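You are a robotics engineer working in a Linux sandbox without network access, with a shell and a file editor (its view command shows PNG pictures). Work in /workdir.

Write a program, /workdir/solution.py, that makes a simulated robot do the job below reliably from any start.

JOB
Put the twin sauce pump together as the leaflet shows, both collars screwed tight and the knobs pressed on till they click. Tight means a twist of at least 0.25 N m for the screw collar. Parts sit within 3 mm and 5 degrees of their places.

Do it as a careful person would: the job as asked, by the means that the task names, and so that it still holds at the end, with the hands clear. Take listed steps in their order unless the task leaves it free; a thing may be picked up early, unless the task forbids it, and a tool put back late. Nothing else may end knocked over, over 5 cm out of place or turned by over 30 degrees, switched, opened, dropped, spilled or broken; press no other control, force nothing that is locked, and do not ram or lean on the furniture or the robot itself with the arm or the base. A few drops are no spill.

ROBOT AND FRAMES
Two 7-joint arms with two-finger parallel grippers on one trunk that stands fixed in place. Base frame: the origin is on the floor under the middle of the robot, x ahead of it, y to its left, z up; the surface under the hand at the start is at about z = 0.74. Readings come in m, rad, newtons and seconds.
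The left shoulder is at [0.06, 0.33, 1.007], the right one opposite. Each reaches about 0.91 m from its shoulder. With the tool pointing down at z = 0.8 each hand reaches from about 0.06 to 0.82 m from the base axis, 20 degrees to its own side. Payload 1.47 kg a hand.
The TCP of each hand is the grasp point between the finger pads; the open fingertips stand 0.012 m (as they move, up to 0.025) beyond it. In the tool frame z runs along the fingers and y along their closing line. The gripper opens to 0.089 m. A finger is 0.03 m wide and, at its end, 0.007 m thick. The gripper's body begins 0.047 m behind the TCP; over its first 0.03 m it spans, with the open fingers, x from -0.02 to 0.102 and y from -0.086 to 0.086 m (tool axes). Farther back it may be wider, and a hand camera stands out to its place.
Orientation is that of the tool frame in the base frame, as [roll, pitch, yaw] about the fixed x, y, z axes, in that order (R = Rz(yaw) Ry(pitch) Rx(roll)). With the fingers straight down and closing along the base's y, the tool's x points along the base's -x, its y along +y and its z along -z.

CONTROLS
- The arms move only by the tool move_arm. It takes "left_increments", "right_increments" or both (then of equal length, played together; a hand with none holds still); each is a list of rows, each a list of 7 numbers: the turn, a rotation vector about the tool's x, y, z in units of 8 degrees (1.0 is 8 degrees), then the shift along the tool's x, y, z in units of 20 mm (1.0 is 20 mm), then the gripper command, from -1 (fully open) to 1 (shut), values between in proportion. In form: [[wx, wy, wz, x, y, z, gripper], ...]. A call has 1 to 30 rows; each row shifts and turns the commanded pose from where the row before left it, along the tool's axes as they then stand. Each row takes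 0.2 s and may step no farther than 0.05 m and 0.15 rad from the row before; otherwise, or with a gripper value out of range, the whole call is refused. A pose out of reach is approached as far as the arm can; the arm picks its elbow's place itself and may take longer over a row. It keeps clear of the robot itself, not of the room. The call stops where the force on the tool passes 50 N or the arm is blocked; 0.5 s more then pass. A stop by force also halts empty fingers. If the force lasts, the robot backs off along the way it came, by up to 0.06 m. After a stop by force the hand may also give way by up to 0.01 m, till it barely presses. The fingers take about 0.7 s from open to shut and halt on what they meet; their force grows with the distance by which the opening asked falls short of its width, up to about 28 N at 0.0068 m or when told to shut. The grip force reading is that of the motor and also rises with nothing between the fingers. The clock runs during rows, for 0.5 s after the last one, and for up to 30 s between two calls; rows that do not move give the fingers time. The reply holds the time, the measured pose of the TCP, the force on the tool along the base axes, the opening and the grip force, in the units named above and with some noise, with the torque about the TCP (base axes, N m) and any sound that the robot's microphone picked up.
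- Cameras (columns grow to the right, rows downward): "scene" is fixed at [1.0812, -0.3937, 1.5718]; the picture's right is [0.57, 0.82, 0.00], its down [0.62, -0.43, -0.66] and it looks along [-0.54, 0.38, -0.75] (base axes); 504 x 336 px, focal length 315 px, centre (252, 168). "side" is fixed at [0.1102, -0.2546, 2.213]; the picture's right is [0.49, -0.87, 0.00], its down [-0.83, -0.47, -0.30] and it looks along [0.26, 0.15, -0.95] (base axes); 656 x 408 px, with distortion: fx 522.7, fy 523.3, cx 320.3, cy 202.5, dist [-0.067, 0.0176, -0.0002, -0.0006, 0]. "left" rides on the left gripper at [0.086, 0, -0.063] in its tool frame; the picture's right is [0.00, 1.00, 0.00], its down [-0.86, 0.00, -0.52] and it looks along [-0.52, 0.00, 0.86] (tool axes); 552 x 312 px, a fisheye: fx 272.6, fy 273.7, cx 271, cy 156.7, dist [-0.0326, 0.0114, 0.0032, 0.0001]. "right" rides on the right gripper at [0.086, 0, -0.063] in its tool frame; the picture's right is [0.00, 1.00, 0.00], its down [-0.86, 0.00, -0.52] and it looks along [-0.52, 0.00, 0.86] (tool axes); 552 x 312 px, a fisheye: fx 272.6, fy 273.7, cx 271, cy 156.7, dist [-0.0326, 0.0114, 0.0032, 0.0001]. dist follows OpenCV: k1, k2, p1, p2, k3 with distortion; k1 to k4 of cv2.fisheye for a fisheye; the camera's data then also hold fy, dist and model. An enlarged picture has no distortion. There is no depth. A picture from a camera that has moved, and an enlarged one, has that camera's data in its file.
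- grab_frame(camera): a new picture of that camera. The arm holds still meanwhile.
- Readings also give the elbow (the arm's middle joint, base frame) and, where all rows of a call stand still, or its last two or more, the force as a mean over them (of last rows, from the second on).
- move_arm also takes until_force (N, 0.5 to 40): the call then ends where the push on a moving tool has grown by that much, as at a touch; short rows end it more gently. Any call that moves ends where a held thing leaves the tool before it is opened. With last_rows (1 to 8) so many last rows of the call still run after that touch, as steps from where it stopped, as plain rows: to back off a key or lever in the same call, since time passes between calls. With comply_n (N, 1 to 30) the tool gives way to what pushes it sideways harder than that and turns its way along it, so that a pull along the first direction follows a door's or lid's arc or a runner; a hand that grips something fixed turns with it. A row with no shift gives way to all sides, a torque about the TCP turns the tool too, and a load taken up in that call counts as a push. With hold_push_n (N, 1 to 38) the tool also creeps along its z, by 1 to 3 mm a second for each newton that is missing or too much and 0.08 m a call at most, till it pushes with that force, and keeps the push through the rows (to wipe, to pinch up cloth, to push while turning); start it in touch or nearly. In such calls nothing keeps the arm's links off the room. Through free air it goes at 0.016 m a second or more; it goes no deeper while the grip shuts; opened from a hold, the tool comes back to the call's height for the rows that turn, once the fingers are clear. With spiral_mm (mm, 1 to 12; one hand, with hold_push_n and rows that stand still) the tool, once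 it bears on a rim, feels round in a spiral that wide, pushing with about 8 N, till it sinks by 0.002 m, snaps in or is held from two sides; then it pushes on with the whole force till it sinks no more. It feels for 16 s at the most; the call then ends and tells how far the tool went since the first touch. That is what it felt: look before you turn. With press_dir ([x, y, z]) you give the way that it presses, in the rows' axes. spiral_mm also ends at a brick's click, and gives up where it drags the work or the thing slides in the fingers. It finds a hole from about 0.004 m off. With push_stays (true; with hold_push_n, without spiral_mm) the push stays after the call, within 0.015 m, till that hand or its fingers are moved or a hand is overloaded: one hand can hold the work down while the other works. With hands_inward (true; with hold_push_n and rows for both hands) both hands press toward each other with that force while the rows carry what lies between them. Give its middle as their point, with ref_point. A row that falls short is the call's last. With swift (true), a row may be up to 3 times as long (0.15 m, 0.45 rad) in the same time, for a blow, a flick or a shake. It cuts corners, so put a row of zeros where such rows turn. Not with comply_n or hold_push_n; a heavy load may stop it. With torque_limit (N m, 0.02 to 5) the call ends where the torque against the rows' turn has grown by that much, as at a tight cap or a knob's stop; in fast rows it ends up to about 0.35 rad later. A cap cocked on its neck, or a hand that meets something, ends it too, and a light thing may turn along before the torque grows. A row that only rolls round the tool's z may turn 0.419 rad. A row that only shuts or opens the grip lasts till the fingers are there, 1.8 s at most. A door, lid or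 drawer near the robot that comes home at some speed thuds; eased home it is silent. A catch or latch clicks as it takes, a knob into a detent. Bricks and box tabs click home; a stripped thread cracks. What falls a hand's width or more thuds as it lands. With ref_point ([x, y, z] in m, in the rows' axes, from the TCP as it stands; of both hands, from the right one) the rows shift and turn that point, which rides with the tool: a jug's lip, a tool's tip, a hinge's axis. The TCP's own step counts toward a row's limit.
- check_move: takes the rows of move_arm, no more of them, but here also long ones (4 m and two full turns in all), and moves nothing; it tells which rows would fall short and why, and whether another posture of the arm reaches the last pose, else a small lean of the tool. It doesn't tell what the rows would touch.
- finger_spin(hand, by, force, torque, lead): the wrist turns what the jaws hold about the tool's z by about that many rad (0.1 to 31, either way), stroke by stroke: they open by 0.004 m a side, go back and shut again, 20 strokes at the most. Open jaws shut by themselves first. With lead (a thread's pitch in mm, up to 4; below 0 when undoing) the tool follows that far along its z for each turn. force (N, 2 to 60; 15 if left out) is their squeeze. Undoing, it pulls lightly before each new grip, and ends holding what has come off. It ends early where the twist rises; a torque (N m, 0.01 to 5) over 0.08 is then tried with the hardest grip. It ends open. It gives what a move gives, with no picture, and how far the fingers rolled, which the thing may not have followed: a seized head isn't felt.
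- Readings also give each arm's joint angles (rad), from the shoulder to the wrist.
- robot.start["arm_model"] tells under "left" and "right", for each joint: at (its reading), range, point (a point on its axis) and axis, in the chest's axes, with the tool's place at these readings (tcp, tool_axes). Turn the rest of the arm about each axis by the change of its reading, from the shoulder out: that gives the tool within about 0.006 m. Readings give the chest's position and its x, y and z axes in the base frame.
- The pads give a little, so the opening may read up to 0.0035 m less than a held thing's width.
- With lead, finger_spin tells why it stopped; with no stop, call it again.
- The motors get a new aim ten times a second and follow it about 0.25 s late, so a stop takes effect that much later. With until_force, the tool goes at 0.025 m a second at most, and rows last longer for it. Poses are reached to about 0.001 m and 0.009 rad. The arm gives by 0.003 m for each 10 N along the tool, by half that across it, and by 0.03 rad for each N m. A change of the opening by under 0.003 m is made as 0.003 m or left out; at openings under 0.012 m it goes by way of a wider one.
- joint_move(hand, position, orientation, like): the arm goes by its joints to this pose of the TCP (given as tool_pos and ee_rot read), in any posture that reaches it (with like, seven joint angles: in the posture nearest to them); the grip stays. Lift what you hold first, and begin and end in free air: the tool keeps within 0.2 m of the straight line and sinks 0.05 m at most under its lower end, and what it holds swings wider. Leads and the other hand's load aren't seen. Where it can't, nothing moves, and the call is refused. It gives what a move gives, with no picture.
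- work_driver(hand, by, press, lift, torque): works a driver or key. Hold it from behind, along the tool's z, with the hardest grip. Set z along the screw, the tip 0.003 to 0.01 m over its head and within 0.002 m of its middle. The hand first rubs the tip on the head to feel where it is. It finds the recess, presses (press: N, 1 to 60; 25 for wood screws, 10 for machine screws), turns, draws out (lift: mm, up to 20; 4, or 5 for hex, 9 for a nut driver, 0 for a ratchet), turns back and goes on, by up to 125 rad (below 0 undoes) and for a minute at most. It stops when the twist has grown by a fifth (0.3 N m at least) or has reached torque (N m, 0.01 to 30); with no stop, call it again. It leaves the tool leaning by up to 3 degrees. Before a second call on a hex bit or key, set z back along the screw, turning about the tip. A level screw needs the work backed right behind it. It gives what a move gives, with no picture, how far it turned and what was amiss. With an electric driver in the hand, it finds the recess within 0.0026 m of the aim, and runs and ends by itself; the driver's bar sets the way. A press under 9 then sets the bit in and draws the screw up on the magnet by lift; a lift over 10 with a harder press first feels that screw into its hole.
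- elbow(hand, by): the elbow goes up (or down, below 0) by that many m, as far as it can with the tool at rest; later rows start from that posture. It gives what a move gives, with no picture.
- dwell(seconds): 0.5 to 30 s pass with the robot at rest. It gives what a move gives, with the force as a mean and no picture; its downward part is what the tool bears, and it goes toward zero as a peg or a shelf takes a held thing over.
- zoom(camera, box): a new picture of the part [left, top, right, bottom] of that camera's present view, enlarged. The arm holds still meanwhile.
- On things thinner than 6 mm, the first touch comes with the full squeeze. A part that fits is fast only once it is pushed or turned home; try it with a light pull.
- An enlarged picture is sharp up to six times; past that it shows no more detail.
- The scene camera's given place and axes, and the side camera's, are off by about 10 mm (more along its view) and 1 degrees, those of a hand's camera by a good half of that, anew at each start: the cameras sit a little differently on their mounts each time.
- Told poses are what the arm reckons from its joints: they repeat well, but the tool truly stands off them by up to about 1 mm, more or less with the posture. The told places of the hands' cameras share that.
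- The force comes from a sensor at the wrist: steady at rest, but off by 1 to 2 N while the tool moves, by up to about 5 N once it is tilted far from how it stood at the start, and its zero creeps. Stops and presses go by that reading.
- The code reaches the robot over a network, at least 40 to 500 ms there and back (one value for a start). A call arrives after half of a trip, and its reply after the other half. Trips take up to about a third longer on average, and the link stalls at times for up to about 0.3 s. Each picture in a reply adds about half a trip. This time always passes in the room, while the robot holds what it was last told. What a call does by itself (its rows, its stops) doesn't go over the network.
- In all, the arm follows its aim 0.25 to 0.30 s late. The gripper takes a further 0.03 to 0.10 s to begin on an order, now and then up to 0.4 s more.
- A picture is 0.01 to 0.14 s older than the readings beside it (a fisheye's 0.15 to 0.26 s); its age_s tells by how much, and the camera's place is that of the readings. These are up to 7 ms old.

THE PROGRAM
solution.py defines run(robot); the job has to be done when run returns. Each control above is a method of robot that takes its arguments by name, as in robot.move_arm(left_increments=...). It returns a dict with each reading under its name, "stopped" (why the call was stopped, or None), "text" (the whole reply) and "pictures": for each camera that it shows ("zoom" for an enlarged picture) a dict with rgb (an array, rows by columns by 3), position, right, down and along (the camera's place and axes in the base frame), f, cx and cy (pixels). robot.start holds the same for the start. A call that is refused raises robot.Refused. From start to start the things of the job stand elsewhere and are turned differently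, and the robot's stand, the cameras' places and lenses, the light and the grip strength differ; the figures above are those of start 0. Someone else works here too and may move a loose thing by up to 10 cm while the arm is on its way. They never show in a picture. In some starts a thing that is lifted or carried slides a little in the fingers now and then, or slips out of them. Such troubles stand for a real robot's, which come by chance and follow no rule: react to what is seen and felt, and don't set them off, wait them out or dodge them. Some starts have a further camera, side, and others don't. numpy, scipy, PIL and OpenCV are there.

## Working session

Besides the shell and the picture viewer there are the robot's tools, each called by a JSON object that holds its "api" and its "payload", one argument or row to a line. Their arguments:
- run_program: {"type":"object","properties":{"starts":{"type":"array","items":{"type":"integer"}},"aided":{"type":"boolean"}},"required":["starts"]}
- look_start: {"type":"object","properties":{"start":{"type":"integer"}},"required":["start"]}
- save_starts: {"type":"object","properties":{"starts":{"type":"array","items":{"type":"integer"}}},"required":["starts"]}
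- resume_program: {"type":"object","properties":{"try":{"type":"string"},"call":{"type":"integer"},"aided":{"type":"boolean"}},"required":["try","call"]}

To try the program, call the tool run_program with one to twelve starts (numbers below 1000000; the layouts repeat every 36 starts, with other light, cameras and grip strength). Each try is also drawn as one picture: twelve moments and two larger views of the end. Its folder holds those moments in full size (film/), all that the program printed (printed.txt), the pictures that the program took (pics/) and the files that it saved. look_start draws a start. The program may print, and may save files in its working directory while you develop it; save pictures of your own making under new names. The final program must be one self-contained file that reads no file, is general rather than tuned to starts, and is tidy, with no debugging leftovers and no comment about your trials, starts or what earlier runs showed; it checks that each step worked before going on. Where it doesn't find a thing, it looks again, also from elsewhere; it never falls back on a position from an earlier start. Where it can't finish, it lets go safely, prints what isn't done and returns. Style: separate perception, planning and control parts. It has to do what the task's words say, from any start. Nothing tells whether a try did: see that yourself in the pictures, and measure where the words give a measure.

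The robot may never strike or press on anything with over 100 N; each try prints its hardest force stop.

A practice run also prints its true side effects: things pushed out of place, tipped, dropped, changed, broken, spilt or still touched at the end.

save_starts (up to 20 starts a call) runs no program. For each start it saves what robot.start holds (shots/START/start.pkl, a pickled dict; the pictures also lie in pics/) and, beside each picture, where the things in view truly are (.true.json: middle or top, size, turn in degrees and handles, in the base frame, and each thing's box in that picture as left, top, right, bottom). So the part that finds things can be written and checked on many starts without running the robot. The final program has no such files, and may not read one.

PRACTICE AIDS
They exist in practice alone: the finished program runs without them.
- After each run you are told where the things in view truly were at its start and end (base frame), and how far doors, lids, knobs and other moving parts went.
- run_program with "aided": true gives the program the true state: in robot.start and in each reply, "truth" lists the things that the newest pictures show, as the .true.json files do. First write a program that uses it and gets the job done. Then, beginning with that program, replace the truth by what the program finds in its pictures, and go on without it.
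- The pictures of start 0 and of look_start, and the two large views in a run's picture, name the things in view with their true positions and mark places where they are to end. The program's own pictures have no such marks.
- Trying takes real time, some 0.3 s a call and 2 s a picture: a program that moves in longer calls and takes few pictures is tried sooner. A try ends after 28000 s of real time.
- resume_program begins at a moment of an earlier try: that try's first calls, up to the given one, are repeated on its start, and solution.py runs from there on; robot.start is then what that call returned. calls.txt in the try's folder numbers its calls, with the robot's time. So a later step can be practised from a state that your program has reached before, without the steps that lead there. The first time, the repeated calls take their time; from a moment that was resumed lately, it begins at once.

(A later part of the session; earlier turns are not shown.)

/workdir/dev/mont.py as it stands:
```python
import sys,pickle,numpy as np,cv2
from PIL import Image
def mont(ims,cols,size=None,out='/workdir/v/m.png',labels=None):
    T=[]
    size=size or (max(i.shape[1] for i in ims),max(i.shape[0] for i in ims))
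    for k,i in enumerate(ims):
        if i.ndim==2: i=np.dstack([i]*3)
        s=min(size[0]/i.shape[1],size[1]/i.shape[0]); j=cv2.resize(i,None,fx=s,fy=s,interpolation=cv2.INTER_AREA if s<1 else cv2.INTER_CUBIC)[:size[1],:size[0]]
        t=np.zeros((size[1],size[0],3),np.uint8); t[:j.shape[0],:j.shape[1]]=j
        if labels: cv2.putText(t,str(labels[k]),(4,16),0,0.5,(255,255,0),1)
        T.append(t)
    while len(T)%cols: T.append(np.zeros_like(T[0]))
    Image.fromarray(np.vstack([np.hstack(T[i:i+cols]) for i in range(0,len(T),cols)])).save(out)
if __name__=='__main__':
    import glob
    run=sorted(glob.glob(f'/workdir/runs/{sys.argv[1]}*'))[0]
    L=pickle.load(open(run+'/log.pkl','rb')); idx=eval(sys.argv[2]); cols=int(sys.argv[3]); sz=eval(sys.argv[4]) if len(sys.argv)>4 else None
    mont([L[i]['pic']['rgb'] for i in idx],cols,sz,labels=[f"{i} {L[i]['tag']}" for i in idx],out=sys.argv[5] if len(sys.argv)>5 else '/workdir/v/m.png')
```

```bash
cd /workdir; cat src/m_skills.py src/g_scene.py
```

```text
# ======================================================================================
# Control: taking and fitting parts
# ======================================================================================

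TOUCH = 4.0
GRIP_PRESS, TIP_PRESS = 20.0, 36.0
CHECK_VIEWS = ((30, 10, 0.24), (130, 10, 0.24), (220, 10, 0.24))
SEATED_WITHIN = 2 * MM
FEELING = np.vstack([(0, 0, 0), 0.9 * MM * ring_round(UP, 4)[[0, 2, 1, 3]] @ turn(UP, 45 * DEG), 1.7 * MM * ring_round(UP, 4)[[0, 2, 1, 3]]])
THREAD_PITCH = 3 * MM
TIGHT, TIGHT_ENOUGH = 0.38, 0.31


class Carrier:
    """One arm's dealings with one part: it takes it, carries it and lets it go."""

    def __init__(self, cell, leg):
        self.cell, self.arm, self.pick, self.place = cell, cell.arms[leg.side], leg.pick, leg.place
        self.hold, self.kind = leg.pick.hold, leg.pick.hold.kind
        self.grasp = np.linalg.inv(self.hold.tool)  # The part's pose in the tool frame.

    @property
    def part(self):
        return Thing(self.kind, self.arm.pose @ self.grasp)

    def holds(self):
        return self.arm.asked_opening == 0 and abs(self.arm.opening - self.hold.width) < min(3.5 * MM, 0.6 * self.hold.width)

    def expect_held(self):
        if not self.holds():
            raise Trouble(f"the fingers do not hold the {self.kind.name}")

    def take_up(self, thing, least_support):
        """Takes the thing from where it lies, after a last look at it."""
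        arm, scene, planned = self.arm, self.cell.scene, thing.pose
        self.cell.travel(arm, self.pick.hover, settle=False)
        arm.set_opening(self.pick.opening)
        expect_free(arm.move(self.pick.ready, 0.015))
        there = scene.confirm(thing, self.cell.close_up(arm, thing.hull), least_support)
        scene.things.remove(thing)
        if not there:
            raise Trouble(f"the {self.kind.name} is not where it was")
        self.pick = self.pick.moved(thing.pose @ np.linalg.inv(planned))
        self.grip()
        expect_free(arm.move(raised(self.pick.hand, self.pick.lift), 0.012))
        self.expect_held()

    def take_over(self, giver):
        """Takes the part that the other hand holds out."""
        giver.measure_grasp()
        self.pick = self.pick.moved(giver.part.pose @ np.linalg.inv(giver.place.part))
        self.cell.travel(self.arm, self.pick.hover, settle=False, alone=False)
        self.arm.set_opening(self.pick.opening)
        giver.expect_held()
        self.grip()

    def grip(self):
        """Goes in and shuts the fingers; comes out again if that fails."""
        try:
            expect_free(self.arm.move(self.pick.ready, 0.015))
            expect_free(self.arm.move(self.pick.hand, until_force=TOUCH))
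            self.arm.set_opening(0)
            self.expect_held()
        except Trouble:
            self.let_go(self.pick, WAY_IN)
            raise
        self.arm.load = place_spheres(self.kind.husk, self.grasp)

    def measure_grasp(self):
        self.expect_held()
        part, hand = self.part, self.arm.pose
        shape = self.kind.standing if self.hold in fitting_holds(self.kind) else self.kind.all_round
        pads = hand @ frame((0, 0, fingertip(self.hold.width) - 6 * MM))
        pose = locate_held(shape, part.pose, pads, self.cell.close_up(self.arm, part.hull))
        if pose is None:
            raise Trouble(f"the {self.kind.name} does not lie in the fingers as it should")
        self.grasp = np.linalg.inv(hand) @ pose

    def let_go(self, approach, distance=0.06):
        self.arm.set_opening(approach.opening)
        self.arm.load = NO_LOAD
        expect_free(self.arm.move(frame(distance * approach.way) @ self.arm.aim, 0.012))

    def rise(self):
        """Takes the hand straight up until it is clear to travel."""
        arm, lifts = self.arm, np.arange(0, 0.24, 0.01)
        clear = self.cell.space(arm).hover_clearance(raised(arm.aim, lifts), arm.hand_spheres()) > TRAVEL_MARGIN
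        if not clear[0]:
            expect_free(arm.move(raised(arm.aim, lifts[clear.argmax() if clear.any() else -1]), 0.015))

    def set_down(self):
        """Puts the part back or, if it was handed over, on a free spot. If it cannot get there, it is lowered where it is."""
        arm, scene, approach = self.arm, self.cell.scene, self.pick
        foot, way = scene.height, UP
        with contextlib.suppress(Trouble):
            self.rise()
            if not approach.lift:
                spots = scene.free_spots(self.kind.radius + 0.02, arm.pose[:3, 3])[:25]
                approach = way_to_set_down(self.cell.space(arm), self.hold, spots) or approach
            self.cell.travel(arm, approach.hover)
            self.measure_grasp()
            if approach.lift:
                hand = approach.part @ np.linalg.inv(self.grasp)
                expect_free(arm.move(raised(hand, arm.aim[2, 3] - hand[2, 3])))
                foot, way = Thing(self.kind, approach.part).foot, approach.way
        if self.holds():
            height = self.part.foot - foot
            arm.follow(raised(arm.aim, descent(height, -2.5 * MM, [0]) - height), until_force=TOUCH)
            self.let_go(replace(approach, way=way))

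    def withdraw(self):
        """Leaves the hand open and clear of everything."""
        if self.arm.asked_opening == 0:
            self.arm.set_opening(self.pick.opening)
        self.arm.load = NO_LOAD
        self.rise()


class Transfer:
    """Brings one part to its seat, as a plan has it."""

    def __init__(self, cell, plan, least_support):
        self.cell, self.scene, self.thing, self.seat, self.kind = cell, cell.scene, plan.thing, plan.seat, plan.thing.kind
        self.carriers = [Carrier(cell, leg) for leg in plan.legs]
        self.carrier, self.fitter = self.carriers[0], self.carriers[-1]
        self.arm, self.place = self.fitter.arm, self.fitter.place
        self.part_at_release = np.linalg.inv(self.seat.pose) @ self.place.part
        self.least_support, self.fastened, self.checked = least_support, False, False

    def run(self):
        self.measure_seat()
        self.carrier.take_up(self.thing, self.least_support)
        if self.carrier is not self.fitter:
            self.hand_over()
        self.cell.travel(self.arm, self.place.hover)
        self.fit()
        self.fitter.let_go(self.place)
        self.check()

    def measure_seat(self):
        """Measures what the part goes onto, from the very posture in which the part will be brought."""
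        self.cell.travel(self.arm, self.place.hover)
        tops = [base.hull[base.hull[:, 2] > base.hull[:, 2].max() - 45 * MM] for base in self.seat.bases]
        picture = self.cell.close_up(self.arm, np.vstack(tops))
        for base in self.seat.bases:
            self.scene.confirm(base, picture, FAINT_SUPPORT)

    def hand_over(self):
        giver = self.carrier
        self.cell.travel(giver.arm, giver.place.hover)
        self.fitter.take_over(giver)
        self.carrier = self.fitter
        giver.let_go(giver.place, STAND_OFF)
        self.cell.park(giver.arm)
        self.fitter.expect_held()

    def fit(self):
        """Lowers the part into its seat and makes it fast there."""
        goal = self.seat.pose @ self.part_at_release
        sway = (self.seat.bases[-1].position - self.seat.bases[0].position) * (1, 1, 0)
        for _ in range(3):
            self.fitter.measure_grasp()
            if self.insert(goal, sway):
                break
            self.arm.move(raised(goal @ np.linalg.inv(self.fitter.grasp), self.place.lift), 0.012)
        else:
            raise Trouble(f"the {self.kind.name} does not go home")
        self.fastened = self.kind in FASTENINGS
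        if self.fastened:
            FASTENINGS[self.kind](self.arm, self.seat.pose, self.place)

    def insert(self, goal, sway):
        """Lowers the part to the goal, feeling round for the way wherever it catches. Tells whether it got there."""
        arm, handling, grasp = self.arm, HANDLING[self.kind], self.fitter.grasp
        narrows = np.array(handling.narrows) - handling.release
        hand = goal @ np.linalg.inv(grasp)
        height = max(handling.entry - handling.release, 0) + 4 * MM
        bottom = -2.5 * MM if np.isclose(narrows, 0).any() else 0.0
        arm.move(raised(hand, arm.aim[2, 3] - hand[2, 3]))
        expect_free(arm.move(frame(sway) @ raised(hand, height), until_force=TOUCH))
        lag = 0.7 * ((arm.aim - arm.pose) @ grasp)[:3, 3] * (1, 1, 0)
        for aside in FEELING @ goal[:3, :3].T:
            heights = descent(height, bottom, narrows)[:, None]
            path = frame(heights * UP + np.clip(heights / 0.05, 0, 1) * sway + lag + aside) @ hand
            if aside.any():
                arm.follow([raised(arm.aim, 3 * MM), path[0]])
            arm.follow(path, until_force=TOUCH)
            self.fitter.expect_held()
            height = arm.pose[2, 3] - hand[2, 3]
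            if height < SEATED_WITHIN:
                return True
            height += 3 * MM
        return False

    def check(self):
        """Looks whether the part sits as it should, and notes where it is."""
        thing, seat, self.checked = self.thing, self.seat, True
        thing.pose, thing.assembled = seat.pose, True
        self.scene.things.append(thing)
        try:
            pose = self.look_into_barrel() if self.kind in (BALL, SPRING) else self.look_at_seat()
        finally:
            self.scene.things.remove(thing)
        if not sits(self.kind, pose, seat.pose):
            raise Trouble(f"the {self.kind.name} does not sit in its place")
        thing.pose, seat.thing = upright((*pose[:2, 3], seat.pose[2, 3]), yaw_of(pose)), thing
        self.scene.things.append(thing)

    def look_at_seat(self):
        blockers, hull = self.scene.blockers(self.thing), self.thing.hull
        pose = locate_seated(self.kind, self.seat.pose, [self.cell.close_up(self.arm, hull)], blockers)
        self.fitter.rise()
        if not sits(self.kind, pose, self.seat.pose):
            pictures = self.cell.views(self.arm, hull.mean(0), 0.6 * np.ptp(hull, axis=0).max() + 0.01, CHECK_VIEWS)
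            pose = locate_seated(self.kind, self.seat.pose, pictures, blockers)
        return pose

    def look_into_barrel(self):
        barrel = self.seat.base.thing
        mouth = barrel.position + BARREL.prisms[0][6] * UP
        self.fitter.rise()
        joints = self.cell.space(self.arm).overhead(mouth, self.arm.joints)
        if joints is None:
            raise Trouble("the camera cannot get over the barrel")
        self.cell.travel(self.arm, joints)
        return self.seat.pose if lies_in_barrel(self.kind, barrel, self.cell.close_up(self.arm, mouth[None], 22 * MM)) else None

    def abandon(self):
        """After a trouble: frees the hand, and looks whether the part fell into its seat. Gives the place where it was last."""
        if self.carrier.holds() and not self.fastened:
            self.carrier.set_down()
        last_seen = self.carrier.part.middle
        self.carrier.withdraw()
        over_seat = np.linalg.norm((last_seen - self.seat.pose[:3, 3])[:2]) < 0.05 and self.thing not in self.scene.things
        if over_seat and self.carrier is self.fitter and not self.checked and self.kind not in FASTENINGS:
            with contextlib.suppress(Trouble):
                self.check()
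        return last_seen


def sits(kind, pose, seat):
    return (pose is not None and np.linalg.norm((pose - seat)[:3, 3]) < 3.5 * MM and tilt_of(pose) < 3.5 * DEG
            and (not kind.symmetry or abs(wrap(yaw_of(pose) - yaw_of(seat))) < 4 * DEG))


def descent(top, bottom, narrows):
    """Heights for the rows of a way down; they lie close together where the part may meet something."""
    heights = [top]
    while heights[-1] > bottom:
        careful = any(-2 * MM < heights[-1] - narrow < 5.5 * MM for narrow in narrows)
        heights.append(max(heights[-1] - (1.2 * MM if careful else 4 * MM), bottom))
    return np.array(heights)


def press(arm, force):
    """Presses straight down, harder step by step, until a click is heard or the force is reached. Tells whether it clicked."""
    start = arm.reading("ft_force")[2]
    for _ in range(int(force / 2)):
        reply = arm.follow(raised(arm.aim, -np.array([1, 2, 3, 3]) * MM))
        print("press", (arm.pose[:3, 3] * 1000).round(1), arm.reading("ft_force").round(1))
        if "snap" in reply["text"] or "click" in reply["text"]:
            return True
        if arm.reading("ft_force")[2] - start > force:
            break
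    return False


def snap(arm, seat, approach):
    """Presses the knob on its rod until it clicks: in the grip, and if that is too weak, with the shut fingertips."""
    held = arm.aim
    clicked = press(arm, GRIP_PRESS)
    arm.move(held, 0.004)
    if not clicked:
        arm.set_opening(approach.opening)
        arm.move(raised(held, 0.04))
        arm.set_opening(0)
        tip = transform(frame(rotation=held[:3, :3]), np.array([(-13 * MM * np.sign(np.round(held[2, 0], 1)), 0, fingertip(0))]))[0]
        over_knob = frame(seat[:3, 3] + KNOB.prisms[0][6] * UP - tip, held[:3, :3])
        arm.move(raised(over_knob, 8 * MM))
        arm.move(raised(over_knob, -3 * MM), 0.0015, until_force=TOUCH)
        clicked = press(arm, TIP_PRESS)
        arm.move(raised(over_knob, 8 * MM), 0.004)
    if not clicked:
        raise Trouble("the knob does not click")


def twist(arm, centre):
    """The counter-clockwise torque on the hand about the vertical through the centre."""
    return (arm.reading("ft_torque") + np.cross(arm.pose[:3, 3] - centre, arm.reading("ft_force")))[2]


def screw(arm, seat, approach):
    """Turns the collar, which rests on its thread, clockwise in strokes until it proves tight in two grips running."""
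    centre, start = seat[:3, 3], raised(arm.aim, -0.5 * MM)
    lowest = start[2, 3] - 1.8 * MM

    def turned(angles, pitch=0.0):
        return frame(centre) @ upright(np.outer(-angles / (2 * np.pi) * pitch, UP), -angles) @ frame(-centre) @ start

    total, was_tight, zero = 0.0, False, twist(arm, centre)
    while total < 3.2 * 2 * np.pi:
        pace = 0.09 if total + approach.stroke < 1.9 * 2 * np.pi and not was_tight else 0.05
        reply = arm.follow(turned(np.arange(approach.stroke, 0, -pace)[::-1], THREAD_PITCH), torque_limit=TIGHT)
        angle = wrap(yaw_of(start) - yaw_of(arm.aim))
        tight = "torque" in (reply["stopped"] or "") or twist(arm, centre) - zero > TIGHT_ENOUGH
        print("stroke", round(angle, 2), tight, round(twist(arm, centre) - zero, 3), arm.reading("ft_force").round(1), (arm.pose[:3, 3] * 1000).round(1), round(arm.opening, 4))
        if tight and was_tight:
            return
        total, was_tight = total + max(angle, 0.3), tight
        arm.set_opening(approach.opening)
        start = raised(start, max(-angle / (2 * np.pi) * THREAD_PITCH, lowest - start[2, 3]))
        expect_free(arm.follow(turned(np.linspace(angle, 0, int(abs(angle) / 0.14) + 2))))
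        zero = twist(arm, centre)
        arm.set_opening(0)
    raise Trouble("the collar does not get tight")


FASTENINGS = {COLLAR: screw, KNOB: snap}


# ======================================================================================
# Perception: close looks, and what is known of the scene
# ======================================================================================

INVENTORY = {STAND: 1, LEAFLET: 1, RED_TUB: 1, BROWN_TUB: 1, RACK: 2, TRAY: 1,
             LID: 2, BARREL: 2, COLLAR: 2, KNOB: 2, BALL: 2, PLUNGER: 2, SPRING: 2}
CLEAR_SUPPORT, FAIR_SUPPORT, FAINT_SUPPORT = 0.48, 0.42, 0.3
STEADY_BONUS = 0.04  # Added to the share of its edges that a steady pose is borne out by.


def locate_held(shape, expected, pads, picture):
    """The pose of the part in the fingers, where it may have slid or pivoted between the pads; or None."""
    slid = search(shape, expected, [picture], (8 * MM, 0, 12 * MM, 0, 12 * DEG, 0), 1 * MM, about=pads)
    spread = (1.5 * MM, 0.5 * MM, 1.5 * MM, 0.4 * DEG, 2 * DEG, 0.4 * DEG)
    fits = [refine(shape, pose, [picture], spread, about=pads) for pose in (expected, slid)]
    ratings = [support(shape, pose, [picture]) for pose in fits]
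    return fits[int(ratings[1] > ratings[0] + 0.08)] if max(ratings) > FAIR_SUPPORT else None


def locate_seated(kind, seat, pictures, blockers):
    """The pose of a part that was let go at its seat, where it may have stuck higher up; or None."""
    spin = 2 * DEG * (kind.symmetry > 0)
    stuck = search(kind.standing, raised(seat, 4 * MM), pictures, (3 * MM, 3 * MM, 8 * MM, 0, 0, spin), 0.8 * MM, blockers=blockers)
    spread = (1 * MM, 1 * MM, 1 * MM, 1 * DEG, 1 * DEG, spin)
    fits = [refine(kind.standing, pose, pictures, spread, blockers=blockers) for pose in (seat, stuck)]
    ratings = [support(kind.standing, pose, pictures, blockers, 0.8 * MM) for pose in fits]
    return fits[int(ratings[1] > ratings[0] + 0.08)] if max(ratings) > FAIR_SUPPORT else None


def lies_in_barrel(kind, barrel, picture):
    """Judged from overhead: the ball gleams where the dark inlet was, and the spring's top coil is bright."""
    pose = settle(BARREL, barrel.pose, [picture])

    def colours(radius, z):
        return sample(picture.rgb, picture.project(transform(pose, ring(radius, z)[:, :3])))

    if kind is BALL:
        return colours(1, 48)[:, 1].mean() > 0.85 * colours(5.5, 48)[:, 1].mean()
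    coil = np.max([colours(radius, 87.2)[:, 0] for radius in np.arange(7.6, 10.7, 0.3)], 0)
    return np.median(coil) > 0.65 * colours(15.5, 108)[:, 0].mean()


def in_view(thing, picture, blockers):
    return len(Outline(thing.kind.from_afar, thing.pose, picture, blockers)) > 0.3 * len(thing.kind.edges)


class Scene:
    """The table and the things on it."""

    def __init__(self, pictures):
        self.table = find_table(pictures, TABLE_HEIGHT)
        self.height = TABLE_HEIGHT
        self.things = []

    def all(self, kind):
        return [thing for thing in self.things if thing.kind is kind]

    def loose(self, kind):
        return [thing for thing in self.all(kind) if not thing.assembled]

    def missing(self):
        return {kind: count - len(self.all(kind)) for kind, count in INVENTORY.items() if len(self.all(kind)) < count}

    def prisms(self, without=None):
        """The table, the wall along its left edge and the things; until they are known, all the room they may take."""
        middle, half = self.table.mean(0), np.diff(self.table, axis=0)[0] / 2
        room = [(*middle, 0, *half, 0, self.height), (0, self.table[1, 1] + 1, 0, 2, 1, 0, 3)]
        if not self.all(LEAFLET):
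            room += [(*middle, 0, *half, 0.02, self.height + 0.13), (self.table[1, 0], middle[1], 0, 0.22, 0.28, 0, self.height + 0.26)]
        return np.vstack([room, self.blockers(without)])

    def ceiling(self):
        """The height up to which loose things stand; any of them may have been moved since it was seen."""
        loose = [thing for thing in self.things if not thing.assembled and thing.kind is not LEAFLET]
        return self.height + max((prism[6] for thing in loose for prism in thing.kind.prisms), default=0)

    def blockers(self, thing):
        return prisms_of(other for other in self.things if other is not thing)

    def free_spots(self, radius, near):
        """Places on the table with that much room round them, the nearest first."""
        spots = np.array(list(itertools.product(*(np.arange(low + radius, high - radius, 0.04) for low, high in self.table.T), [self.height])))
        spots = spots[prism_distance(prisms_of(self.things), spots) > radius]
        return spots[np.argsort(np.linalg.norm(spots - near, axis=1))]

    def update(self, pictures):
        """Forgets the loose things that the pictures show to be gone, and looks whether what is missing stands anywhere."""
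        for thing in [thing for thing in self.things if thing.stands and not thing.assembled and thing.kind is not LEAFLET]:
            blockers = self.blockers(thing)
            views = [picture for picture in pictures if in_view(thing, picture, blockers)]
            if len(views) > 1:
                thing.pose = settle(thing.kind, thing.pose, views, blockers)
                if likeness(thing.kind, thing.pose, views, blockers) < LIKE_FROM_AFAR - 0.08:
                    self.things.remove(thing)
        table_map = TableMap(pictures, self.table, self.height)
        for kind, count in self.missing().items():
            self.things += find(kind, table_map, self.things, count)

    def glimpses(self, kind, pictures):
        """What may be a part of the kind, lying anyhow; the likeliest first."""
        blockers, found = prisms_of(self.things), []
        poses = Hunt(pictures, self.table, self.height, blockers).fits(kind)
        for pose in sorted(poses, key=lambda pose: -evidence(kind.all_round, pose, pictures, blockers)):
            thing = Thing(kind, pose)
            if (support(kind.all_round, pose, pictures, blockers, 0.8 * MM) > FAINT_SUPPORT
                    and all(np.linalg.norm(thing.middle - other.middle) > kind.radius for other in found)):
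                found.append(thing)
        return found

    def recognise(self, thing, pictures):
        """Finds how a part truly lies, from close pictures; forgets it if it is not there."""
        kind, blockers = thing.kind, self.blockers(thing)
        bounds = thing.middle[:2] + np.array([[-1], [1]]) * (kind.radius + 15 * MM)
        poses = [fit_freely(kind, thing.pose, pictures, blockers), *Hunt(pictures, bounds, self.height, blockers).fits(kind)]

        def rate(pose, bonus=0.0):
            pose = raised(pose, max(self.height - 1 * MM - Thing(kind, pose).foot, 0))
            return evidence(kind.all_round, pose, pictures, blockers, bonus), pose

        rated = sorted(map(rate, poses), key=lambda pair: -pair[0])
        rated += [rate(fit_steady(kind, pose, pictures, blockers), STEADY_BONUS) for _, pose in rated[:4]]
        thing.pose = max(rated, key=lambda pair: pair[0])[1]
        if kind is SPRING and thing.pose[2, 2] < 0:
            thing.pose = thing.pose @ SPRING_END_FOR_END
        if support(kind.all_round, thing.pose, pictures, blockers, 0.8 * MM) < CLEAR_SUPPORT:
            self.things.remove(thing)
        elif thing.foot < self.height + 2 * MM:
            thing.pose = raised(thing.pose, self.height - thing.foot)

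    def confirm(self, thing, picture, least_support):
        """Fits the thing anew in a close picture, and tells whether it is there."""
        blockers, fits = self.blockers(thing), [thing.pose]
        if thing.stands:
            fits = [settle(thing.kind, thing.pose, [picture], blockers, extent * MM) for extent in ((3,) if thing.assembled else (2, 6))]
        if not thing.assembled:
            spread = (1 * MM, 1 * MM, 0.7 * MM, 0, 0, 0 if thing.stands else 1.5 * DEG)
            fits = [refine(thing.shape, pose, [picture], spread, 2 * MM, frame(thing.middle), blockers) for pose in fits]
        ratings = [support(thing.shape, pose, [picture], blockers, 0.8 * MM) for pose in fits]
        if max(ratings) > least_support:
            thing.pose = fits[np.argmax(ratings)]
        return max(ratings) > least_support
```

```bash
cd /workdir; cat src/e_fit.py; cat dev/log.py; cat dev/oc.py
```

```text
# ======================================================================================
# Perception: fitting a model's edges to pictures
# ======================================================================================

NO_PRISMS = np.zeros((0, 7))


def doubled(normals):
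    return np.stack([normals[..., 0] ** 2 - normals[..., 1] ** 2, 2 * normals[..., 0] * normals[..., 1]], -1)


class Outline:
    """The edges that a thing at some pose would show in one picture."""

    def __init__(self, shape, pose, picture, blockers=NO_PRISMS):
        eye = transform(np.linalg.inv(pose), picture.eye[None])
        points, directions = shape.seen_from(eye)
        places = transform(pose, points)
        pixels = picture.project(places)
        tangents = unit(picture.project(transform(pose, points + 1e-4 * directions)) - pixels)
        shown = sample(picture.free, pixels) > 0.99
        if len(blockers):
            sight = places + np.geomspace(2 * MM, 0.25, 40)[:, None, None] * unit(picture.eye - places)
            shown &= prism_distance(blockers, sight).min(0) > -0.3 * MM
        self.picture, self.points, self.pixels = picture, points[shown], pixels[shown]
        self.tangents, self.normals = tangents[shown], tangents[shown, ::-1] * (-1, 1)
        self.pixel_size = np.linalg.norm(points - eye, axis=1).mean() / picture.focal

    def __len__(self):
        return len(self.points)

    def match(self, reach):
        """Finds the picture's edge within reach of each sample: its offset in pixels and its clearness."""
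        reach = max(reach / self.pixel_size, 1.5)
        offsets = np.arange(-np.ceil(reach) - 1, np.ceil(reach) + 1.1, 0.5)
        across = self.pixels[:, None] + offsets[:, None] * self.normals[:, None]
        profile = np.mean([sample(self.picture.rgb, across + along * self.tangents[:, None]) for along in (-2, -1, 0, 1, 2)], 0)
        slope = np.linalg.norm(profile[:, 2:] - profile[:, :-2], axis=2)
        before, middle, after = slope[:, :-2], slope[:, 1:-1], slope[:, 2:]
        appeal = ((middle >= before) & (middle >= after)) * middle * np.exp(-(offsets[2:-2] / reach) ** 2)
        best = np.arange(len(self)), appeal.argmax(1)
        bend = np.minimum(before[best] - 2 * middle[best] + after[best], -1e-6)
        self.offsets = offsets[2:-2][best[1]] + np.clip(0.25 * (before[best] - after[best]) / bend, -0.25, 0.25)
        contrast = middle[best] * (appeal[best] > 0) / (profile.mean((1, 2)) + 60)
        self.weights = np.clip(contrast / 0.03 - 0.6, 0, 1)
        return self

    def hits(self, tolerance):
        """For each sample, from 0 to 1: whether a clear edge lies within the tolerance."""
        self.match(2 * tolerance)
        return self.weights * (np.abs(self.offsets) < max(tolerance / self.pixel_size, 0.8))

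    def misfit(self, pose, mount):
        """How far, in pixels, the samples would lie from their matched edges."""
        pixels = self.picture.project(transform(pose, self.points), self.picture.told @ mount)
        return ((pixels - self.pixels) * self.normals).sum(1) - self.offsets


def outlines(shape, pose, pictures, blockers=NO_PRISMS):
    return [outline for outline in (Outline(shape, pose, picture, blockers) for picture in pictures) if len(outline) > 5]


def nudge(change):
    """The pose for a shift and a rotation vector."""
    return frame(change[..., :3], rotation_matrix(change[..., 3:]))


def robust_step(misfit, weights, change, spread, tolerance):
    """Improves the change so that the misfits vanish, outliers aside; spread is its likely size."""
    residuals = misfit(change)
    jacobian = np.zeros((len(residuals), len(change)))
    for i in np.flatnonzero(spread):
        jacobian[:, i] = (misfit(change + 0.01 * spread * (np.arange(len(change)) == i)) - residuals) / 0.01
    scaled, step = change / np.where(spread > 0, spread, np.inf), np.zeros(len(change))
    for _ in range(8):
        weighted = jacobian.T * weights / (1 + ((residuals + jacobian @ step) / tolerance) ** 2) / 1.5 ** 2
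        step = -np.linalg.solve(weighted @ jacobian + np.eye(len(change)), weighted @ residuals + scaled)
    return change + step * spread


def search(shape, pose, pictures, ranges, step, about=None, blockers=NO_PRISMS):
    """The best pose on a grid: ranges are three shifts and three turns, either way, in the frame about."""
    about = pose if about is None else about
    local = np.linalg.inv(about) @ pose
    size = np.linalg.norm(transform(local, shape.edges[:, :3]), axis=1).mean()
    steps = step / np.array([1, 1, 1, size, size, size])
    axes = [np.arange(-round(extent / pitch), round(extent / pitch) + 1) * pitch for extent, pitch in zip(ranges, steps)]
    poses = about @ nudge(np.array(list(itertools.product(*axes)))) @ local
    scores = np.zeros(len(poses))
    for outline in outlines(shape, pose, pictures, blockers):
        picture = outline.picture
        strength = picture.edges(0.8 * 1.5 ** round(np.log(max(0.6 * step / outline.pixel_size, 1)) / np.log(1.5)))
        scores += (sample(strength, picture.project(transform(poses, outline.points))) * doubled(outline.normals)).sum((1, 2))
    return poses[scores.argmax()] if scores.any() else pose


def refine(shape, pose, pictures, spread, reach=1.5 * MM, about=None, blockers=NO_PRISMS):
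    """Fits the pose closely; spread gives the likely shifts and turns in the frame about."""
    about = pose if about is None else about
    local, change = np.linalg.inv(about) @ pose, np.zeros(6)
    for part in (1, 0.7, 0.5, 0.35):
        seen = [outline.match(part * reach) for outline in outlines(shape, about @ nudge(change) @ local, pictures, blockers)]
        if not seen:
            break
        change = robust_step(
            lambda c: np.concatenate([o.misfit(about @ nudge(c) @ local, o.picture.camera.mount) for o in seen]),
            np.concatenate([o.weights for o in seen]), change, np.array(spread, float),
            max(0.25 * part * reach / seen[0].pixel_size, 0.5))
    return about @ nudge(change) @ local


def support(shape, pose, pictures, blockers=NO_PRISMS, tolerance=0.5 * MM):
    """The share of the visible edge samples that the pictures bear out; less if hardly any are visible.

    Edges of the worst direction count extra, so that a thing does not pass for one shifted along its length.
    """
    seen, total = outlines(shape, pose, pictures, blockers), 0.0
    for outline in seen:
        hits = outline.hits(tolerance)
        across = (outline.normals @ ring_round(UP, 24)[:12, :2].T) ** 8
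        total += len(outline) * np.sqrt(hits.mean() * ((hits @ across + hits.mean()) / (across.sum(0) + 1)).min())
    return total / max(sum(map(len, seen)), shape.usual_count * (1.25 if len(pictures) > 1 else 0.25))


def evidence(shape, pose, pictures, blockers, bonus=0.0):
    """Edge samples borne out less those that are not: of two poses with one outline, the one that explains more wins."""
    return sum((outline.hits(0.7 * MM) + bonus - 0.55).sum() for outline in outlines(shape, pose, pictures, blockers))


def calibrate(camera, stand, close, wide):
    """Finds how the camera sits on its mount, together with the stand's pose, from pictures of the stand."""
    found = []
    for picture in close:
        pose = search(STAND.standing, stand, [picture], (27 * MM, 27 * MM, 27 * MM, 0, 0, 3 * DEG), 4.5 * MM)
        pose = search(STAND.standing, pose, [picture], (4 * MM, 4 * MM, 8 * MM, 0, 0, 2 * DEG), 2 * MM)
        found.append(refine(STAND.standing, pose, [picture], [5 * MM] * 3 + [1 * DEG] * 3, 3 * MM))
    seen = [outline.match(1.5 * MM) for pose, picture in zip(found, close) for outline in outlines(STAND.standing, pose, [picture])]
    spread = np.array([20 * MM, 20 * MM, 1 * MM, 0, 0, 3 * DEG] + [10 * MM] * 3 + [1 * DEG] * 3)
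    change = np.zeros(12)
    for reach in np.array([5, 4, 3, 2, 1.5, 1, 0.7]) * MM:
        for tolerance in (8, 2, 0.25 * reach / seen[0].pixel_size):
            change = robust_step(lambda c: np.concatenate([o.misfit(stand @ nudge(c[:6]), nudge(c[6:])) for o in seen]),
                                 np.concatenate([o.weights for o in seen]), change, spread, tolerance)
        camera.mount = nudge(change[6:])
        for picture in close + wide:
            picture.mask_robot()
        seen = [outline.match(reach) for outline in outlines(STAND.standing, stand @ nudge(change[:6]), close + wide)]
    return stand @ nudge(change[:6])




# ---- dev logging wrapper
import pickle as _pk, sys as _sys, time as _tm, traceback as _tb, os as _os, re as _re
_SEEN={}; _LOG=[]; _N=[0]; _CELL=[None]; _F=open('dev.txt','w',buffering=1)
def _say(*a): print(f'[{_N[0]}]',*a,file=_F)
def _mm(v): return np.round(np.asarray(v)*1000,1).tolist()
def _d(a,b):
    "pose b against a, base axes"
    return f"d{_mm((b-a)[:3,3])} r{np.round(np.degrees(rotation_vector(b[:3,:3]@a[:3,:3].T)),1).tolist()}"
_call=Link.call
def _c(self,control,**k):
    if not _SEEN:
        for t in self.readings.get('truth') or []: _SEEN.setdefault((t['name'],),[]).append(np.array(t['centre']))
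    r=_call(self,control,**k); _N[0]+=1
    side=k.get('hand') or k.get('camera') or ('left' if 'left_increments' in k else 'right' if 'right_increments' in k else None)
    _LOG.append(dict(n=_N[0],call=control,args=k,reply={a:b for a,b in r.items() if a!='pictures'}))
    for t in r.get('truth') or []:
        key=(t['name'],); c=np.array(t['centre']); known=_SEEN.setdefault(key,[])
        if not any(np.linalg.norm(c-o)<.004 for o in known):
            if len(known)>=(1 if t['name'] in('drip tray','red tub','brown tub','pump stand','push knob','screw collar') else 2) and c[2]<.83 and np.linalg.norm((c-_SEEN[('pump stand',)][0])[:2])>.1 and not any(np.linalg.norm(c-np.array(self.readings[s+'_tool_pos']))<.07 and self.readings[s+'_finger_force']>5 for s in('left','right')): _say('  TRUTH new',t['name'],_mm(c),t.get('yaw'),_mm(t.get('size',0)))
            known.append(c)
    heard=_re.findall(r'heard.*',r['text'])
    if r.get('stopped') or heard: _say('  ',control,side,'STOP' ,(r.get('stopped') or '').split(';')[0].replace('the force on the tool changed by as much as was asked','touch').replace('stopped in ','')[:110],heard,side and (_mm(r[side+'_tool_pos']),np.round(r[side+'_ft_force'],1).tolist(),np.round(r[side+'_ft_torque'],2).tolist(),_mm(r[side+'_opening'])))
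    return r
Link.call=_c
_pinit=Picture.__init__
def _pi(self,data,camera,spheres):
    _pinit(self,data,camera,spheres); self.n=_N[0]
    f=_sys._getframe(1); names=[]
    while f and len(names)<6: names.append(f.f_code.co_name); f=f.f_back
    _LOG.append(dict(n=_N[0],pic={**{k:v for k,v in data.items() if k!='rgb'},'png':cv2.imencode('.png',data['rgb'])[1]},mount=camera.mount.copy(),cam=id(camera),spheres=spheres,stack=names))
Picture.__init__=_pi
def _wrap(name,after,owner=None):
    f=getattr(owner,name) if owner else globals()[name]
    def g(*a,**k):
        before=after(None,*a,**k) if getattr(after,'pre',0) else None
        r=f(*a,**k); after((r,before) if getattr(after,'pre',0) else r,*a,**k); return r
    if owner: setattr(owner,name,g)
    else: globals()[name]=g
def _held(r,shape,expected,pads,picture):
    kind=[k for k in HANDLING if shape in(k.standing,k.all_round)][0]
    if r is None: _say('held NONE'); r=expected
    _LOG.append(dict(n=picture.n,fit='held',kind=kind.name,prior=expected,pose=r,pads=pads,round=shape is kind.all_round))
    i=np.linalg.inv(pads); _say('held',kind.name,_d(i@expected,i@r),'sup %.2f'%support(shape,r,[picture]))
_wrap('locate_held',_held)
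def _seated(r,kind,seat,pictures,blockers):
    _LOG.append(dict(n=pictures[-1].n,fit='seated',kind=kind.name,prior=seat,pose=seat if r is None else r,blockers=blockers))
    _say('seated',kind.name,len(pictures),None if r is None else _d(seat,r)+' sup %.2f'%support(kind.standing,r,pictures,blockers,.8*MM))
_wrap('locate_seated',_seated)
def _conf(r,scene,thing,picture,least):
    if r is None: return thing.pose.copy()
    ok,old=r; b=scene.blockers(thing)
    _LOG.append(dict(n=picture.n,fit='confirm',kind=thing.kind.name,prior=old,pose=thing.pose.copy(),blockers=b,ok=ok,assembled=thing.assembled,round=not thing.stands))
    _say('confirm',thing.kind.name,ok,_d(old,thing.pose),'sup %.2f'%support(thing.shape,thing.pose,[picture],b,.8*MM))
_wrap('lies_in_barrel',lambda r,kind,b,p:_say('inbarrel',kind.name,r))
_conf.pre=1; _wrap('confirm',_conf,Scene)
def _upd(r,scene,pictures,*a,**k):
    _LOG.append(dict(n=_N[0],things=[(t.kind.name,t.pose.copy(),t.assembled) for t in scene.things],table=scene.table,pics=[p.n for p in pictures],height=scene.height))
    _say('update',' '.join(f"{t.kind.name}{np.round(t.position[:2]*1000).astype(int).tolist()}" for t in scene.things if not t.assembled),'missing',[k.name for k in scene.missing()],'height',_mm(scene.height))
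_wrap('update',_upd,Scene)
def _cal(r,camera,stand,close,wide):
    _LOG.append(dict(n=_N[0],calibrated=id(camera),mount=camera.mount.copy())); _say('calibrate',_d(stand,r),'mount',_d(np.eye(4),camera.mount),'sup %.2f'%support(STAND.standing,r,close))
_wrap('calibrate',_cal)
def _np(p,spaces,things,seats):
    _LOG.append(dict(n=_N[0],planned=[(t.kind.name,t.pose.copy()) for t in things],seats=[s.pose for s in seats],known=[(t.kind.name,t.pose.copy(),t.assembled) for t in _CELL[0].scene.things],table=_CELL[0].scene.table,height=_CELL[0].scene.height))
    if p is None: return _say('PLAN none',things[0].kind.name)
    _say('PLAN',p.thing.kind.name,*['%s w%.0f lean %.0f cost %.1f/%.1f open %.0f/%.0f lift %.2f/%.2f'%(l.side,l.pick.hold.width*1000,np.degrees(np.arccos(np.clip(-l.pick.hand[2,2],-1,1))),l.pick.cost,l.place.cost,l.pick.opening*1000,l.place.opening*1000,l.pick.lift,l.place.lift) for l in p.legs],'clock',_CELL[0].link.readings['clock'])
_wrap('make_plan',_np)
def _ts(t): return f"{_mm(t.middle-(0,0,.74))} t{np.degrees(tilt_of(t.pose)):.0f} foot{(t.foot-.74)*1000:.0f}"
def _rec(r,scene,thing,pictures):
    if r is None: return thing.pose.copy()
    b=scene.blockers(thing); k=thing.kind
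    _LOG.append(dict(n=_N[0],fit='recognise',kind=k.name,prior=r[1],pose=thing.pose.copy(),blockers=b,pics=[p.n for p in pictures],round=True,height=scene.height,ok=thing in scene.things))
    T=[np.linalg.norm(t['centre']-thing.hull.min(0)/2-thing.hull.max(0)/2) for t in _CELL[0].link.readings.get('truth') or [] if k.name in t['name']]
    _say('recognise',k.name,thing in scene.things,len(pictures),_ts(thing),'from t%.0f'%np.degrees(tilt_of(r[1])),'sup %.2f ev %.0f err %.0f'%(support(k.all_round,thing.pose,pictures,b,.8*MM),evidence(k.all_round,thing.pose,pictures,b),min(T,default=9)*1000))
_rec.pre=1; _wrap('recognise',_rec,Scene)
def _gl(r,scene,kind,pictures):
    b=prisms_of(scene.things); _LOG.append(dict(n=_N[0],glimpses=kind.name,poses=[t.pose.copy() for t in r],pics=[p.n for p in pictures],blockers=b,table=scene.table,height=scene.height))
    _say('glimpses',kind.name,*[_ts(t)+' sup %.2f;'%support(kind.all_round,t.pose,pictures,b,.8*MM) for t in r[:3]],'truth',[_mm(np.subtract(t['centre'],(0,0,.74))) for t in _CELL[0].link.readings.get('truth') or [] if kind.name in t['name']])
_wrap('glimpses',_gl,Scene)
_wrap('take_over',lambda r,c,g:_say('taken over F',c.arm.reading('ft_force').round(1).tolist(),g.arm.reading('ft_force').round(1).tolist(),_mm(c.arm.opening)),Carrier)
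def _ins(r,t,goal,sway): _say('insert',r,_d(goal,t.fitter.part.pose),'F',np.round(t.arm.reading('ft_force'),1).tolist(),'sway',_mm(sway[:2]))
_wrap('insert',_ins,Transfer)
_wrap('screw',lambda r,arm,*a:_say('screwed',_mm(arm.pose[:3,3]),arm.reading('ft_force').round(1).tolist(),arm.reading('ft_torque').round(2).tolist()))
_wrap('__init__',lambda r,cell,robot:_CELL.__setitem__(0,cell),Cell)
_print=print
def print(*a,**k):
    if 'file' in k or a[0] not in('stroke','press'): _print(*a,**k)
    if 'file' not in k: _say('PRINT',*a)
_run=run
def run(robot):
    t=_tm.time()
    try: _run(robot)
    except Exception: print(_tb.format_exc()[-900:])
    finally:
        _say('END wall',round(_tm.time()-t),'cpu',round(_tm.process_time()),'clock',_CELL[0].link.readings['clock'])
        _pk.dump(dict(log=_LOG,start=dict(robot.start),cams={id(a.camera):s for s,a in _CELL[0].arms.items()}),open('log.pkl','wb'))
"offline cell at a call of a run"
from rl import *
class Fake:
    class Refused(Exception): pass
def cell_at(R,n):
    rb=Fake(); rb.start=dict(R.start); c=S.Cell(rb)
    for m in sorted(R.calls):
        if m<=n: c.link.readings.update(R.calls[m]['reply'])
    k=[l for l in R.log if l['n']<=n and ('known' in l or 'things' in l)][-1]
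    c.scene.things=[S.Thing(KINDS[a],p,b) for a,p,b in k.get('known') or k['things']]; c.scene.table=k['table']; c.scene.height=k['height']
    for a in c.arms.values(): a.aim=a.pose; a.camera=[R.cams[i] for i,h in R.side.items() if h==a.side][0]
    return c
def park_spheres(c,o):
    poses=S.frame((0.30,0.27 if o.side=='left' else -.36,1.18),S.pointing_down(o.kinematics.outward*np.array([90,120,150])*S.DEG,0))
    j,k=c.space(o).postures(poses[:,None]); j=j[k.argmin(),0]
    return j,np.vstack([np.column_stack(o.kinematics.link_spheres(j)),S.place_spheres(S.gripper_spheres(.089),o.kinematics.forward(j)[2])])
class Seat:
    def __init__(s,k,p): s.kind,s.pose=k,p
def plan_at(name,n):
    R=Run(name.replace('_','_start')); c=cell_at(R,n); l=[l for l in R.log if 'planned' in l and l['n']==n][0]
    for a in c.arms.values(): c.parked[a]=park_spheres(c,a)[1]
    things=[t for t in c.scene.things if any(t.kind.name==a and np.allclose(t.pose,p) for a,p in l['planned'])]
    return R,c,things,[Seat(things[0].kind,p) for p in l['seats']]
```

```bash
cd /workdir; cat dev/ed.py; grep -n "HANDLING\|handling\." src/*.py dev/*.py | grep -v "^src/c_things"; cat dev/p1.py; cat dev/rl.py; cat dev/build.py
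```

```text
def sub(p,a,b,n=1):
    p=p if p[0]=='/' else '/workdir/src/'+p.replace('.py','')+'.py'; t=open(p).read(); assert a in t,(p,a); open(p,'w').write(t.replace(a,b) if n==0 else t.replace(a,b,n))
def between(p,a,b,new):
    p=p if p[0]=='/' else '/workdir/src/'+p.replace('.py','')+'.py'; t=open(p).read(); i=t.index(a); j=t.index(b,i) if b else len(t); open(p,'w').write(t[:i]+new+t[j:])
src/i_grasp.py:78:    handling, holds = HANDLING[kind], []
src/i_grasp.py:79:    for (x, y, heading), lean in itertools.product(handling.sites, LEANS):
src/i_grasp.py:81:        height = handling.lowest + (15 * MM - abs(aside)) * abs(np.sin(lean))
src/i_grasp.py:83:        tool = frame((x, y, height) - rotation @ (-aside, 0, fingertip(handling.width)), rotation)
src/i_grasp.py:85:        holds.append(Hold(kind, tool, UP, handling.width, cost))
src/i_grasp.py:127:    kind, handling = holds[0].kind, HANDLING[holds[0].kind]
src/i_grasp.py:141:    least_lift = handling.entry - handling.release + 40 * MM if fitting else 0
src/i_grasp.py:161:    return approaches(space, raised(seat.pose, HANDLING[seat.kind].release), fitting_holds(seat.kind), fitting=True)
src/m_skills.py:174:        arm, handling, grasp = self.arm, HANDLING[self.kind], self.fitter.grasp
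src/m_skills.py:175:        narrows = np.array(handling.narrows) - handling.release
src/m_skills.py:177:        height = max(handling.entry - handling.release, 0) + 4 * MM
dev/drop.py:19:            f=rng.uniform(-.1,1); spheres=laden_spheres(kind,t.plan.hold,t.handling.width)
dev/drop.py:27:                rows,aim=arm.rows(P[idx[1:]]); g=1-2*(t.handling.width+.016)/FULL_OPENING
dev/drop.py:29:                arm.asked_opening=t.handling.width+.016
dev/drop.py:31:            else: where=arm.pose@t.grasp; arm.set_opening(t.handling.width+.016)
dev/drop.py:33:    arm.set_opening(t.handling.width+.016); t.rise()
dev/log.py:42:    kind=[k for k in HANDLING if shape in(k.standing,k.all_round)][0]
"offline rescue planning on the cached hunts"
from h1 import *
import types,functools
def parked(K,o):
    P=S.frame((.30,.27 if o>0 else -.36,1.18),S.pointing_down(o*np.array([120])*S.DEG,0)); q,ok=K.inverse(P,0.); q=q[0]
    return np.vstack([np.column_stack(K.link_spheres(q)),S.place_spheres(S.gripper_spheres(.089),P[0])])
class Seat:
    def __init__(s,k,p): s.kind,s.pose=k,p
def setup(R,r):
    d=[d for d in R.log if 'drop' in d and d['n']==r['n']][0]; k=KINDS[r['kind']]; pose=r['res'][0][1]
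    sc=object.__new__(S.Scene); sc.table,sc.height=d['table'],d['height']; sc.things=[S.Thing(KINDS[a],b,c) for a,b,c in d['known']]
    th=S.Thing(k,pose); st=S.Thing(k,S.fit_steady(k,pose,[],S.NO_PRISMS))
    if st.foot<sc.height+.003 and st.pose[:3,2]@pose[:3,2]>.93: th.pose=S.raised(st.pose,sc.height-st.foot)
    if k is S.SPRING and th.pose[2,2]<0: th.pose=th.pose@S.frame(2*k.middle,S.turn(S.AHEAD,np.pi))
    sc.things.append(th); K={h:S.Kinematics(R.start,h) for h in('left','right')}; other={'left':parked(K['right'],-1),'right':parked(K['left'],1)}
    return th,Seat(k,d['seat']),lambda without:{h:S.Space(K[h],sc.prisms(without),other[h],sc.ceiling()) for h in K}
def job(name):
    R=None; out=[]
    for f in sorted(glob.glob(f'/tmp/hunt/{name}_*.pkl')):
        r=pickle.load(open(f,'rb'))
        if not r['res'] or r['res'][0][0]<.7 or r['res'][0][3]<5 or not re.search(sys.argv[1],f"{name[1:]}:{r['n']} {r['kind']}"): continue
        R=R or Run(name.replace('_','_start')); th,seat,sp=setup(R,r)
        if th.stands and th.foot<.742: continue
        t=time.time(); p=S.make_plan(sp,[th],[seat]); t=time.time()-t
        x=f"{name[1:]}:{r['n']} t{np.degrees(S.tilt_of(th.pose)):.0f}"+(f"z{(th.foot-.74)*1000:.0f}" if th.foot>.743 else '')
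        if p is None:
            n=[len(S.approaches(s,th.pose,S.pinches(th.kind),own=th.prisms)) for s in sp(th).values()]; m=[len(S.ways_to_fit(s,seat)) for s in sp(th).values()]
            x+=f' NONE{n}{m}'.replace(', ',',')
        else: x+=f" {'DR'[len(p.legs)-1]}{p.cost:.1f}"
        out.append((r['kind'],x,t))
    return out
if __name__=='__main__':
    with Pool(2) as pool: O=sum(pool.map(job,ALL,1),[])
    for kind in KINDS:
        L=[o for o in O if o[0]==kind]
        if L: print(kind,'%.0f/%.0fs'%(np.mean([o[2] for o in L]),max(o[2] for o in L)),' | '.join(o[1] for o in L))
"run log access"
from build import S
import pickle,glob,numpy as np,cv2
from mont import mont
KINDS={k.name:k for k in vars(S).values() if isinstance(k,S.Kind)}
class Run:
    def __init__(s,name):
        s.dir=sorted(glob.glob(f'/workdir/runs/{name}'+('' if 'start' in name else '*')))[0]; d=pickle.load(open(s.dir+'/log.pkl','rb')); s.log=d['log']; s.start=d['start']; s.side=d['cams']
        s.cams={i:S.Camera(d['start']['pictures'][h]) for i,h in d['cams'].items()} if 'arm_model' in d['start'] else None
        for l in s.log:
            if 'calibrated' in l: s.cams[l['calibrated']].mount=l['mount']
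        s.pics={l['n']:l for l in s.log if 'pic' in l}; s.calls={l['n']:l for l in s.log if 'call' in l}; s.fits=[l for l in s.log if 'fit' in l]
    def pic(s,n):
        l=s.pics[n]; return S.Picture(dict(l['pic'],rgb=cv2.imdecode(l['pic']['png'],1)),s.cams[l['cam']],l['spheres'])
    def fitpic(s,f):
        p=s.pic(f['n'])
        if 'free' in f: p.free=np.unpackbits(f['free'])[:p.free.size].reshape(p.free.shape).astype(np.float32)
        return p
def draw(pic,items,k=1,blockers=S.NO_PRISMS,mask=True):
    im=np.clip(pic.rgb,0,255)
    if mask: im=im.copy(); im[cv2.morphologyEx(pic.free,cv2.MORPH_GRADIENT,np.ones((2,2)))>0]=(0,255,255)
    im=cv2.resize(im.astype(np.uint8),None,fx=k,fy=k,interpolation=cv2.INTER_CUBIC)
    for edges,pose in items:
        for u in S.Outline(edges if isinstance(edges,S.Shape) else S.Shape(edges),pose,pic,blockers).pixels: cv2.circle(im,tuple(int(x) for x in ((u+.5)*k-.5)*16),20,(255,0,255),-1,cv2.LINE_AA,4)
    return im
def show(R,ns,cols=3,size=(500,500)):
    F=[f for f in R.fits if f['n'] in ns]
    mont([draw(R.fitpic(f),[(KINDS[f['kind']].all_round if f.get('round') else KINDS[f['kind']].edges,f['pose'])],1,f.get('blockers',S.NO_PRISMS)) for f in F],cols,size,labels=[f"{f['n']} {f['fit']} {f['kind']}" for f in F])
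if __name__=='__main__':
    import sys; R=Run(sys.argv[1]); show(R,eval(sys.argv[2]),*(eval(a) for a in sys.argv[3:]))
"build.py [extra files...] : joins src/*.py (+ extras) into solution.py; `from build import S` gives the namespace"
import glob,sys,types
def text(extra=()): return ''.join(open(f).read() for f in sorted(glob.glob('/workdir/src/*.py'))+list(extra)).rstrip('\n')+'\n'
if __name__=='__main__':
    t=text(sys.argv[1:]); compile(t,'solution','exec'); open('/workdir/solution.py','w').write(t); print(t.count('\n'),'lines')
else:
    open('/tmp/sol_dev.py','w').write(text()); sys.path.insert(0,'/tmp'); import sol_dev as S
```

```bash
cd /workdir; for r in 025_3 025_6 025_9 025_15; do echo == $r; dev/dv.sh $r "TRUTH|Trouble|PLAN none|Giving"; done 2>&1 | cut -c1-200; cat dev/dv.sh; ls runs | tail -40
```

```text
== 025_3
[87]   TRUTH new drip tray [390,32,749] -80.0 [200,54,18]
[87] PRINT Trouble: a free move was stopped: stopped in row 12: the held thing left the tool; the commanded pose is now the measured one
[125] PRINT Trouble: a free move was stopped: stopped in row 6: the held thing left the tool; the commanded pose is now the measured one
[222]   TRUTH new spout lid [704,-379,757] -153.0 [88,154,33]
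[223]   TRUTH new spout lid [706,-360,757] -154.0 [88,154,33]
[223] PRINT Trouble: the lid is not where it was
[224]   TRUTH new spout lid [707,-339,756] -153.0 [88,154,33]
== 025_6
[82]   TRUTH new drip tray [377,9,749] -95.0 [200,54,18]
[83]   TRUTH new drip tray [384,-15,749] -95.0 [200,54,18]
[84]   TRUTH new drip tray [388,-32,749] -95.0 [200,54,18]
[87]   TRUTH new drip tray [404,-31,749] -94.0 [200,54,18]
[88] PRINT Trouble: the fingers do not hold the drip tray
[113] PLAN none drip tray
[113] PRINT Trouble: there is no way to bring the drip tray to its place
[137] PLAN none drip tray
[137] PRINT Trouble: there is no way to bring the drip tray to its place
[161] PLAN none drip tray
[161] PRINT Trouble: there is no way to bring the drip tray to its place
[161] PRINT Giving up: there is no way to bring the drip tray to its place
== 025_9
[148]   TRUTH new brown tub [685,415,787] 60.0 [84,84,95]
[149]   TRUTH new brown tub [700,398,787] 60.0 [84,84,95]
[149] PRINT Trouble: the brown tub is not where it was
[221] PLAN none lid
[221] PRINT Trouble: there is no way to bring the lid to its place
[247] PLAN none lid
[247] PRINT Trouble: there is no way to bring the lid to its place
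[283] PRINT Trouble: a free move was stopped: stopped in row 5: the held thing left the tool; the commanded pose is now the measured one
[311] PLAN none lid
[311] PRINT Trouble: there is no way to bring the lid to its place
[311] PRINT Giving up: there is no way to bring the lid to its place
== 025_15
[125]   TRUTH new brown tub [736,114,787] 14.0 [84,84,95]
[126]   TRUTH new brown tub [741,111,787] 14.0 [84,84,95]
[126] PRINT Trouble: the brown tub is not where it was
[312] PRINT Trouble: the barrel does not go home
[317]   TRUTH new pump barrel [594,264,814] 48.0 [38,36,108]
[318]   TRUTH new pump barrel [594,264,794] 48.0 [38,36,108]
[319]   TRUTH new pump barrel [634,206,759] 37.0 [38,36,108]
[320]   TRUTH new pump barrel [633,197,755] 35.0 [38,36,108]
#!/bin/bash
# dv.sh RUN_START [grep pattern] : compact dev log
cut -c1-190 /workdir/runs/${1/_/_start}/dev.txt | sed 's/, /,/g; s/move_arm //; s/ ([a-z]* hand)//; s/\.0\([],]\)/\1/g; s/-0\([],]\)/0\1/g' | grep -E "${2:-.}"
018_start14
018_start2
018_start22
018_start9
019_start1
019_start2
019_start22
020_start0
020_start14
020_start22
020_start3
020_start6
020_start9
021_start1
021_start11
022_start13
022_start14
022_start16
022_start17
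022_start19
022_start2
022_start4
022_start5
022_start7
022_start8
023_start1
024_start2
024_start4
024_start5
024_start7
025_start0
025_start10
025_start11
025_start12
025_start15
025_start18
025_start20
025_start3
025_start6
025_start9
```

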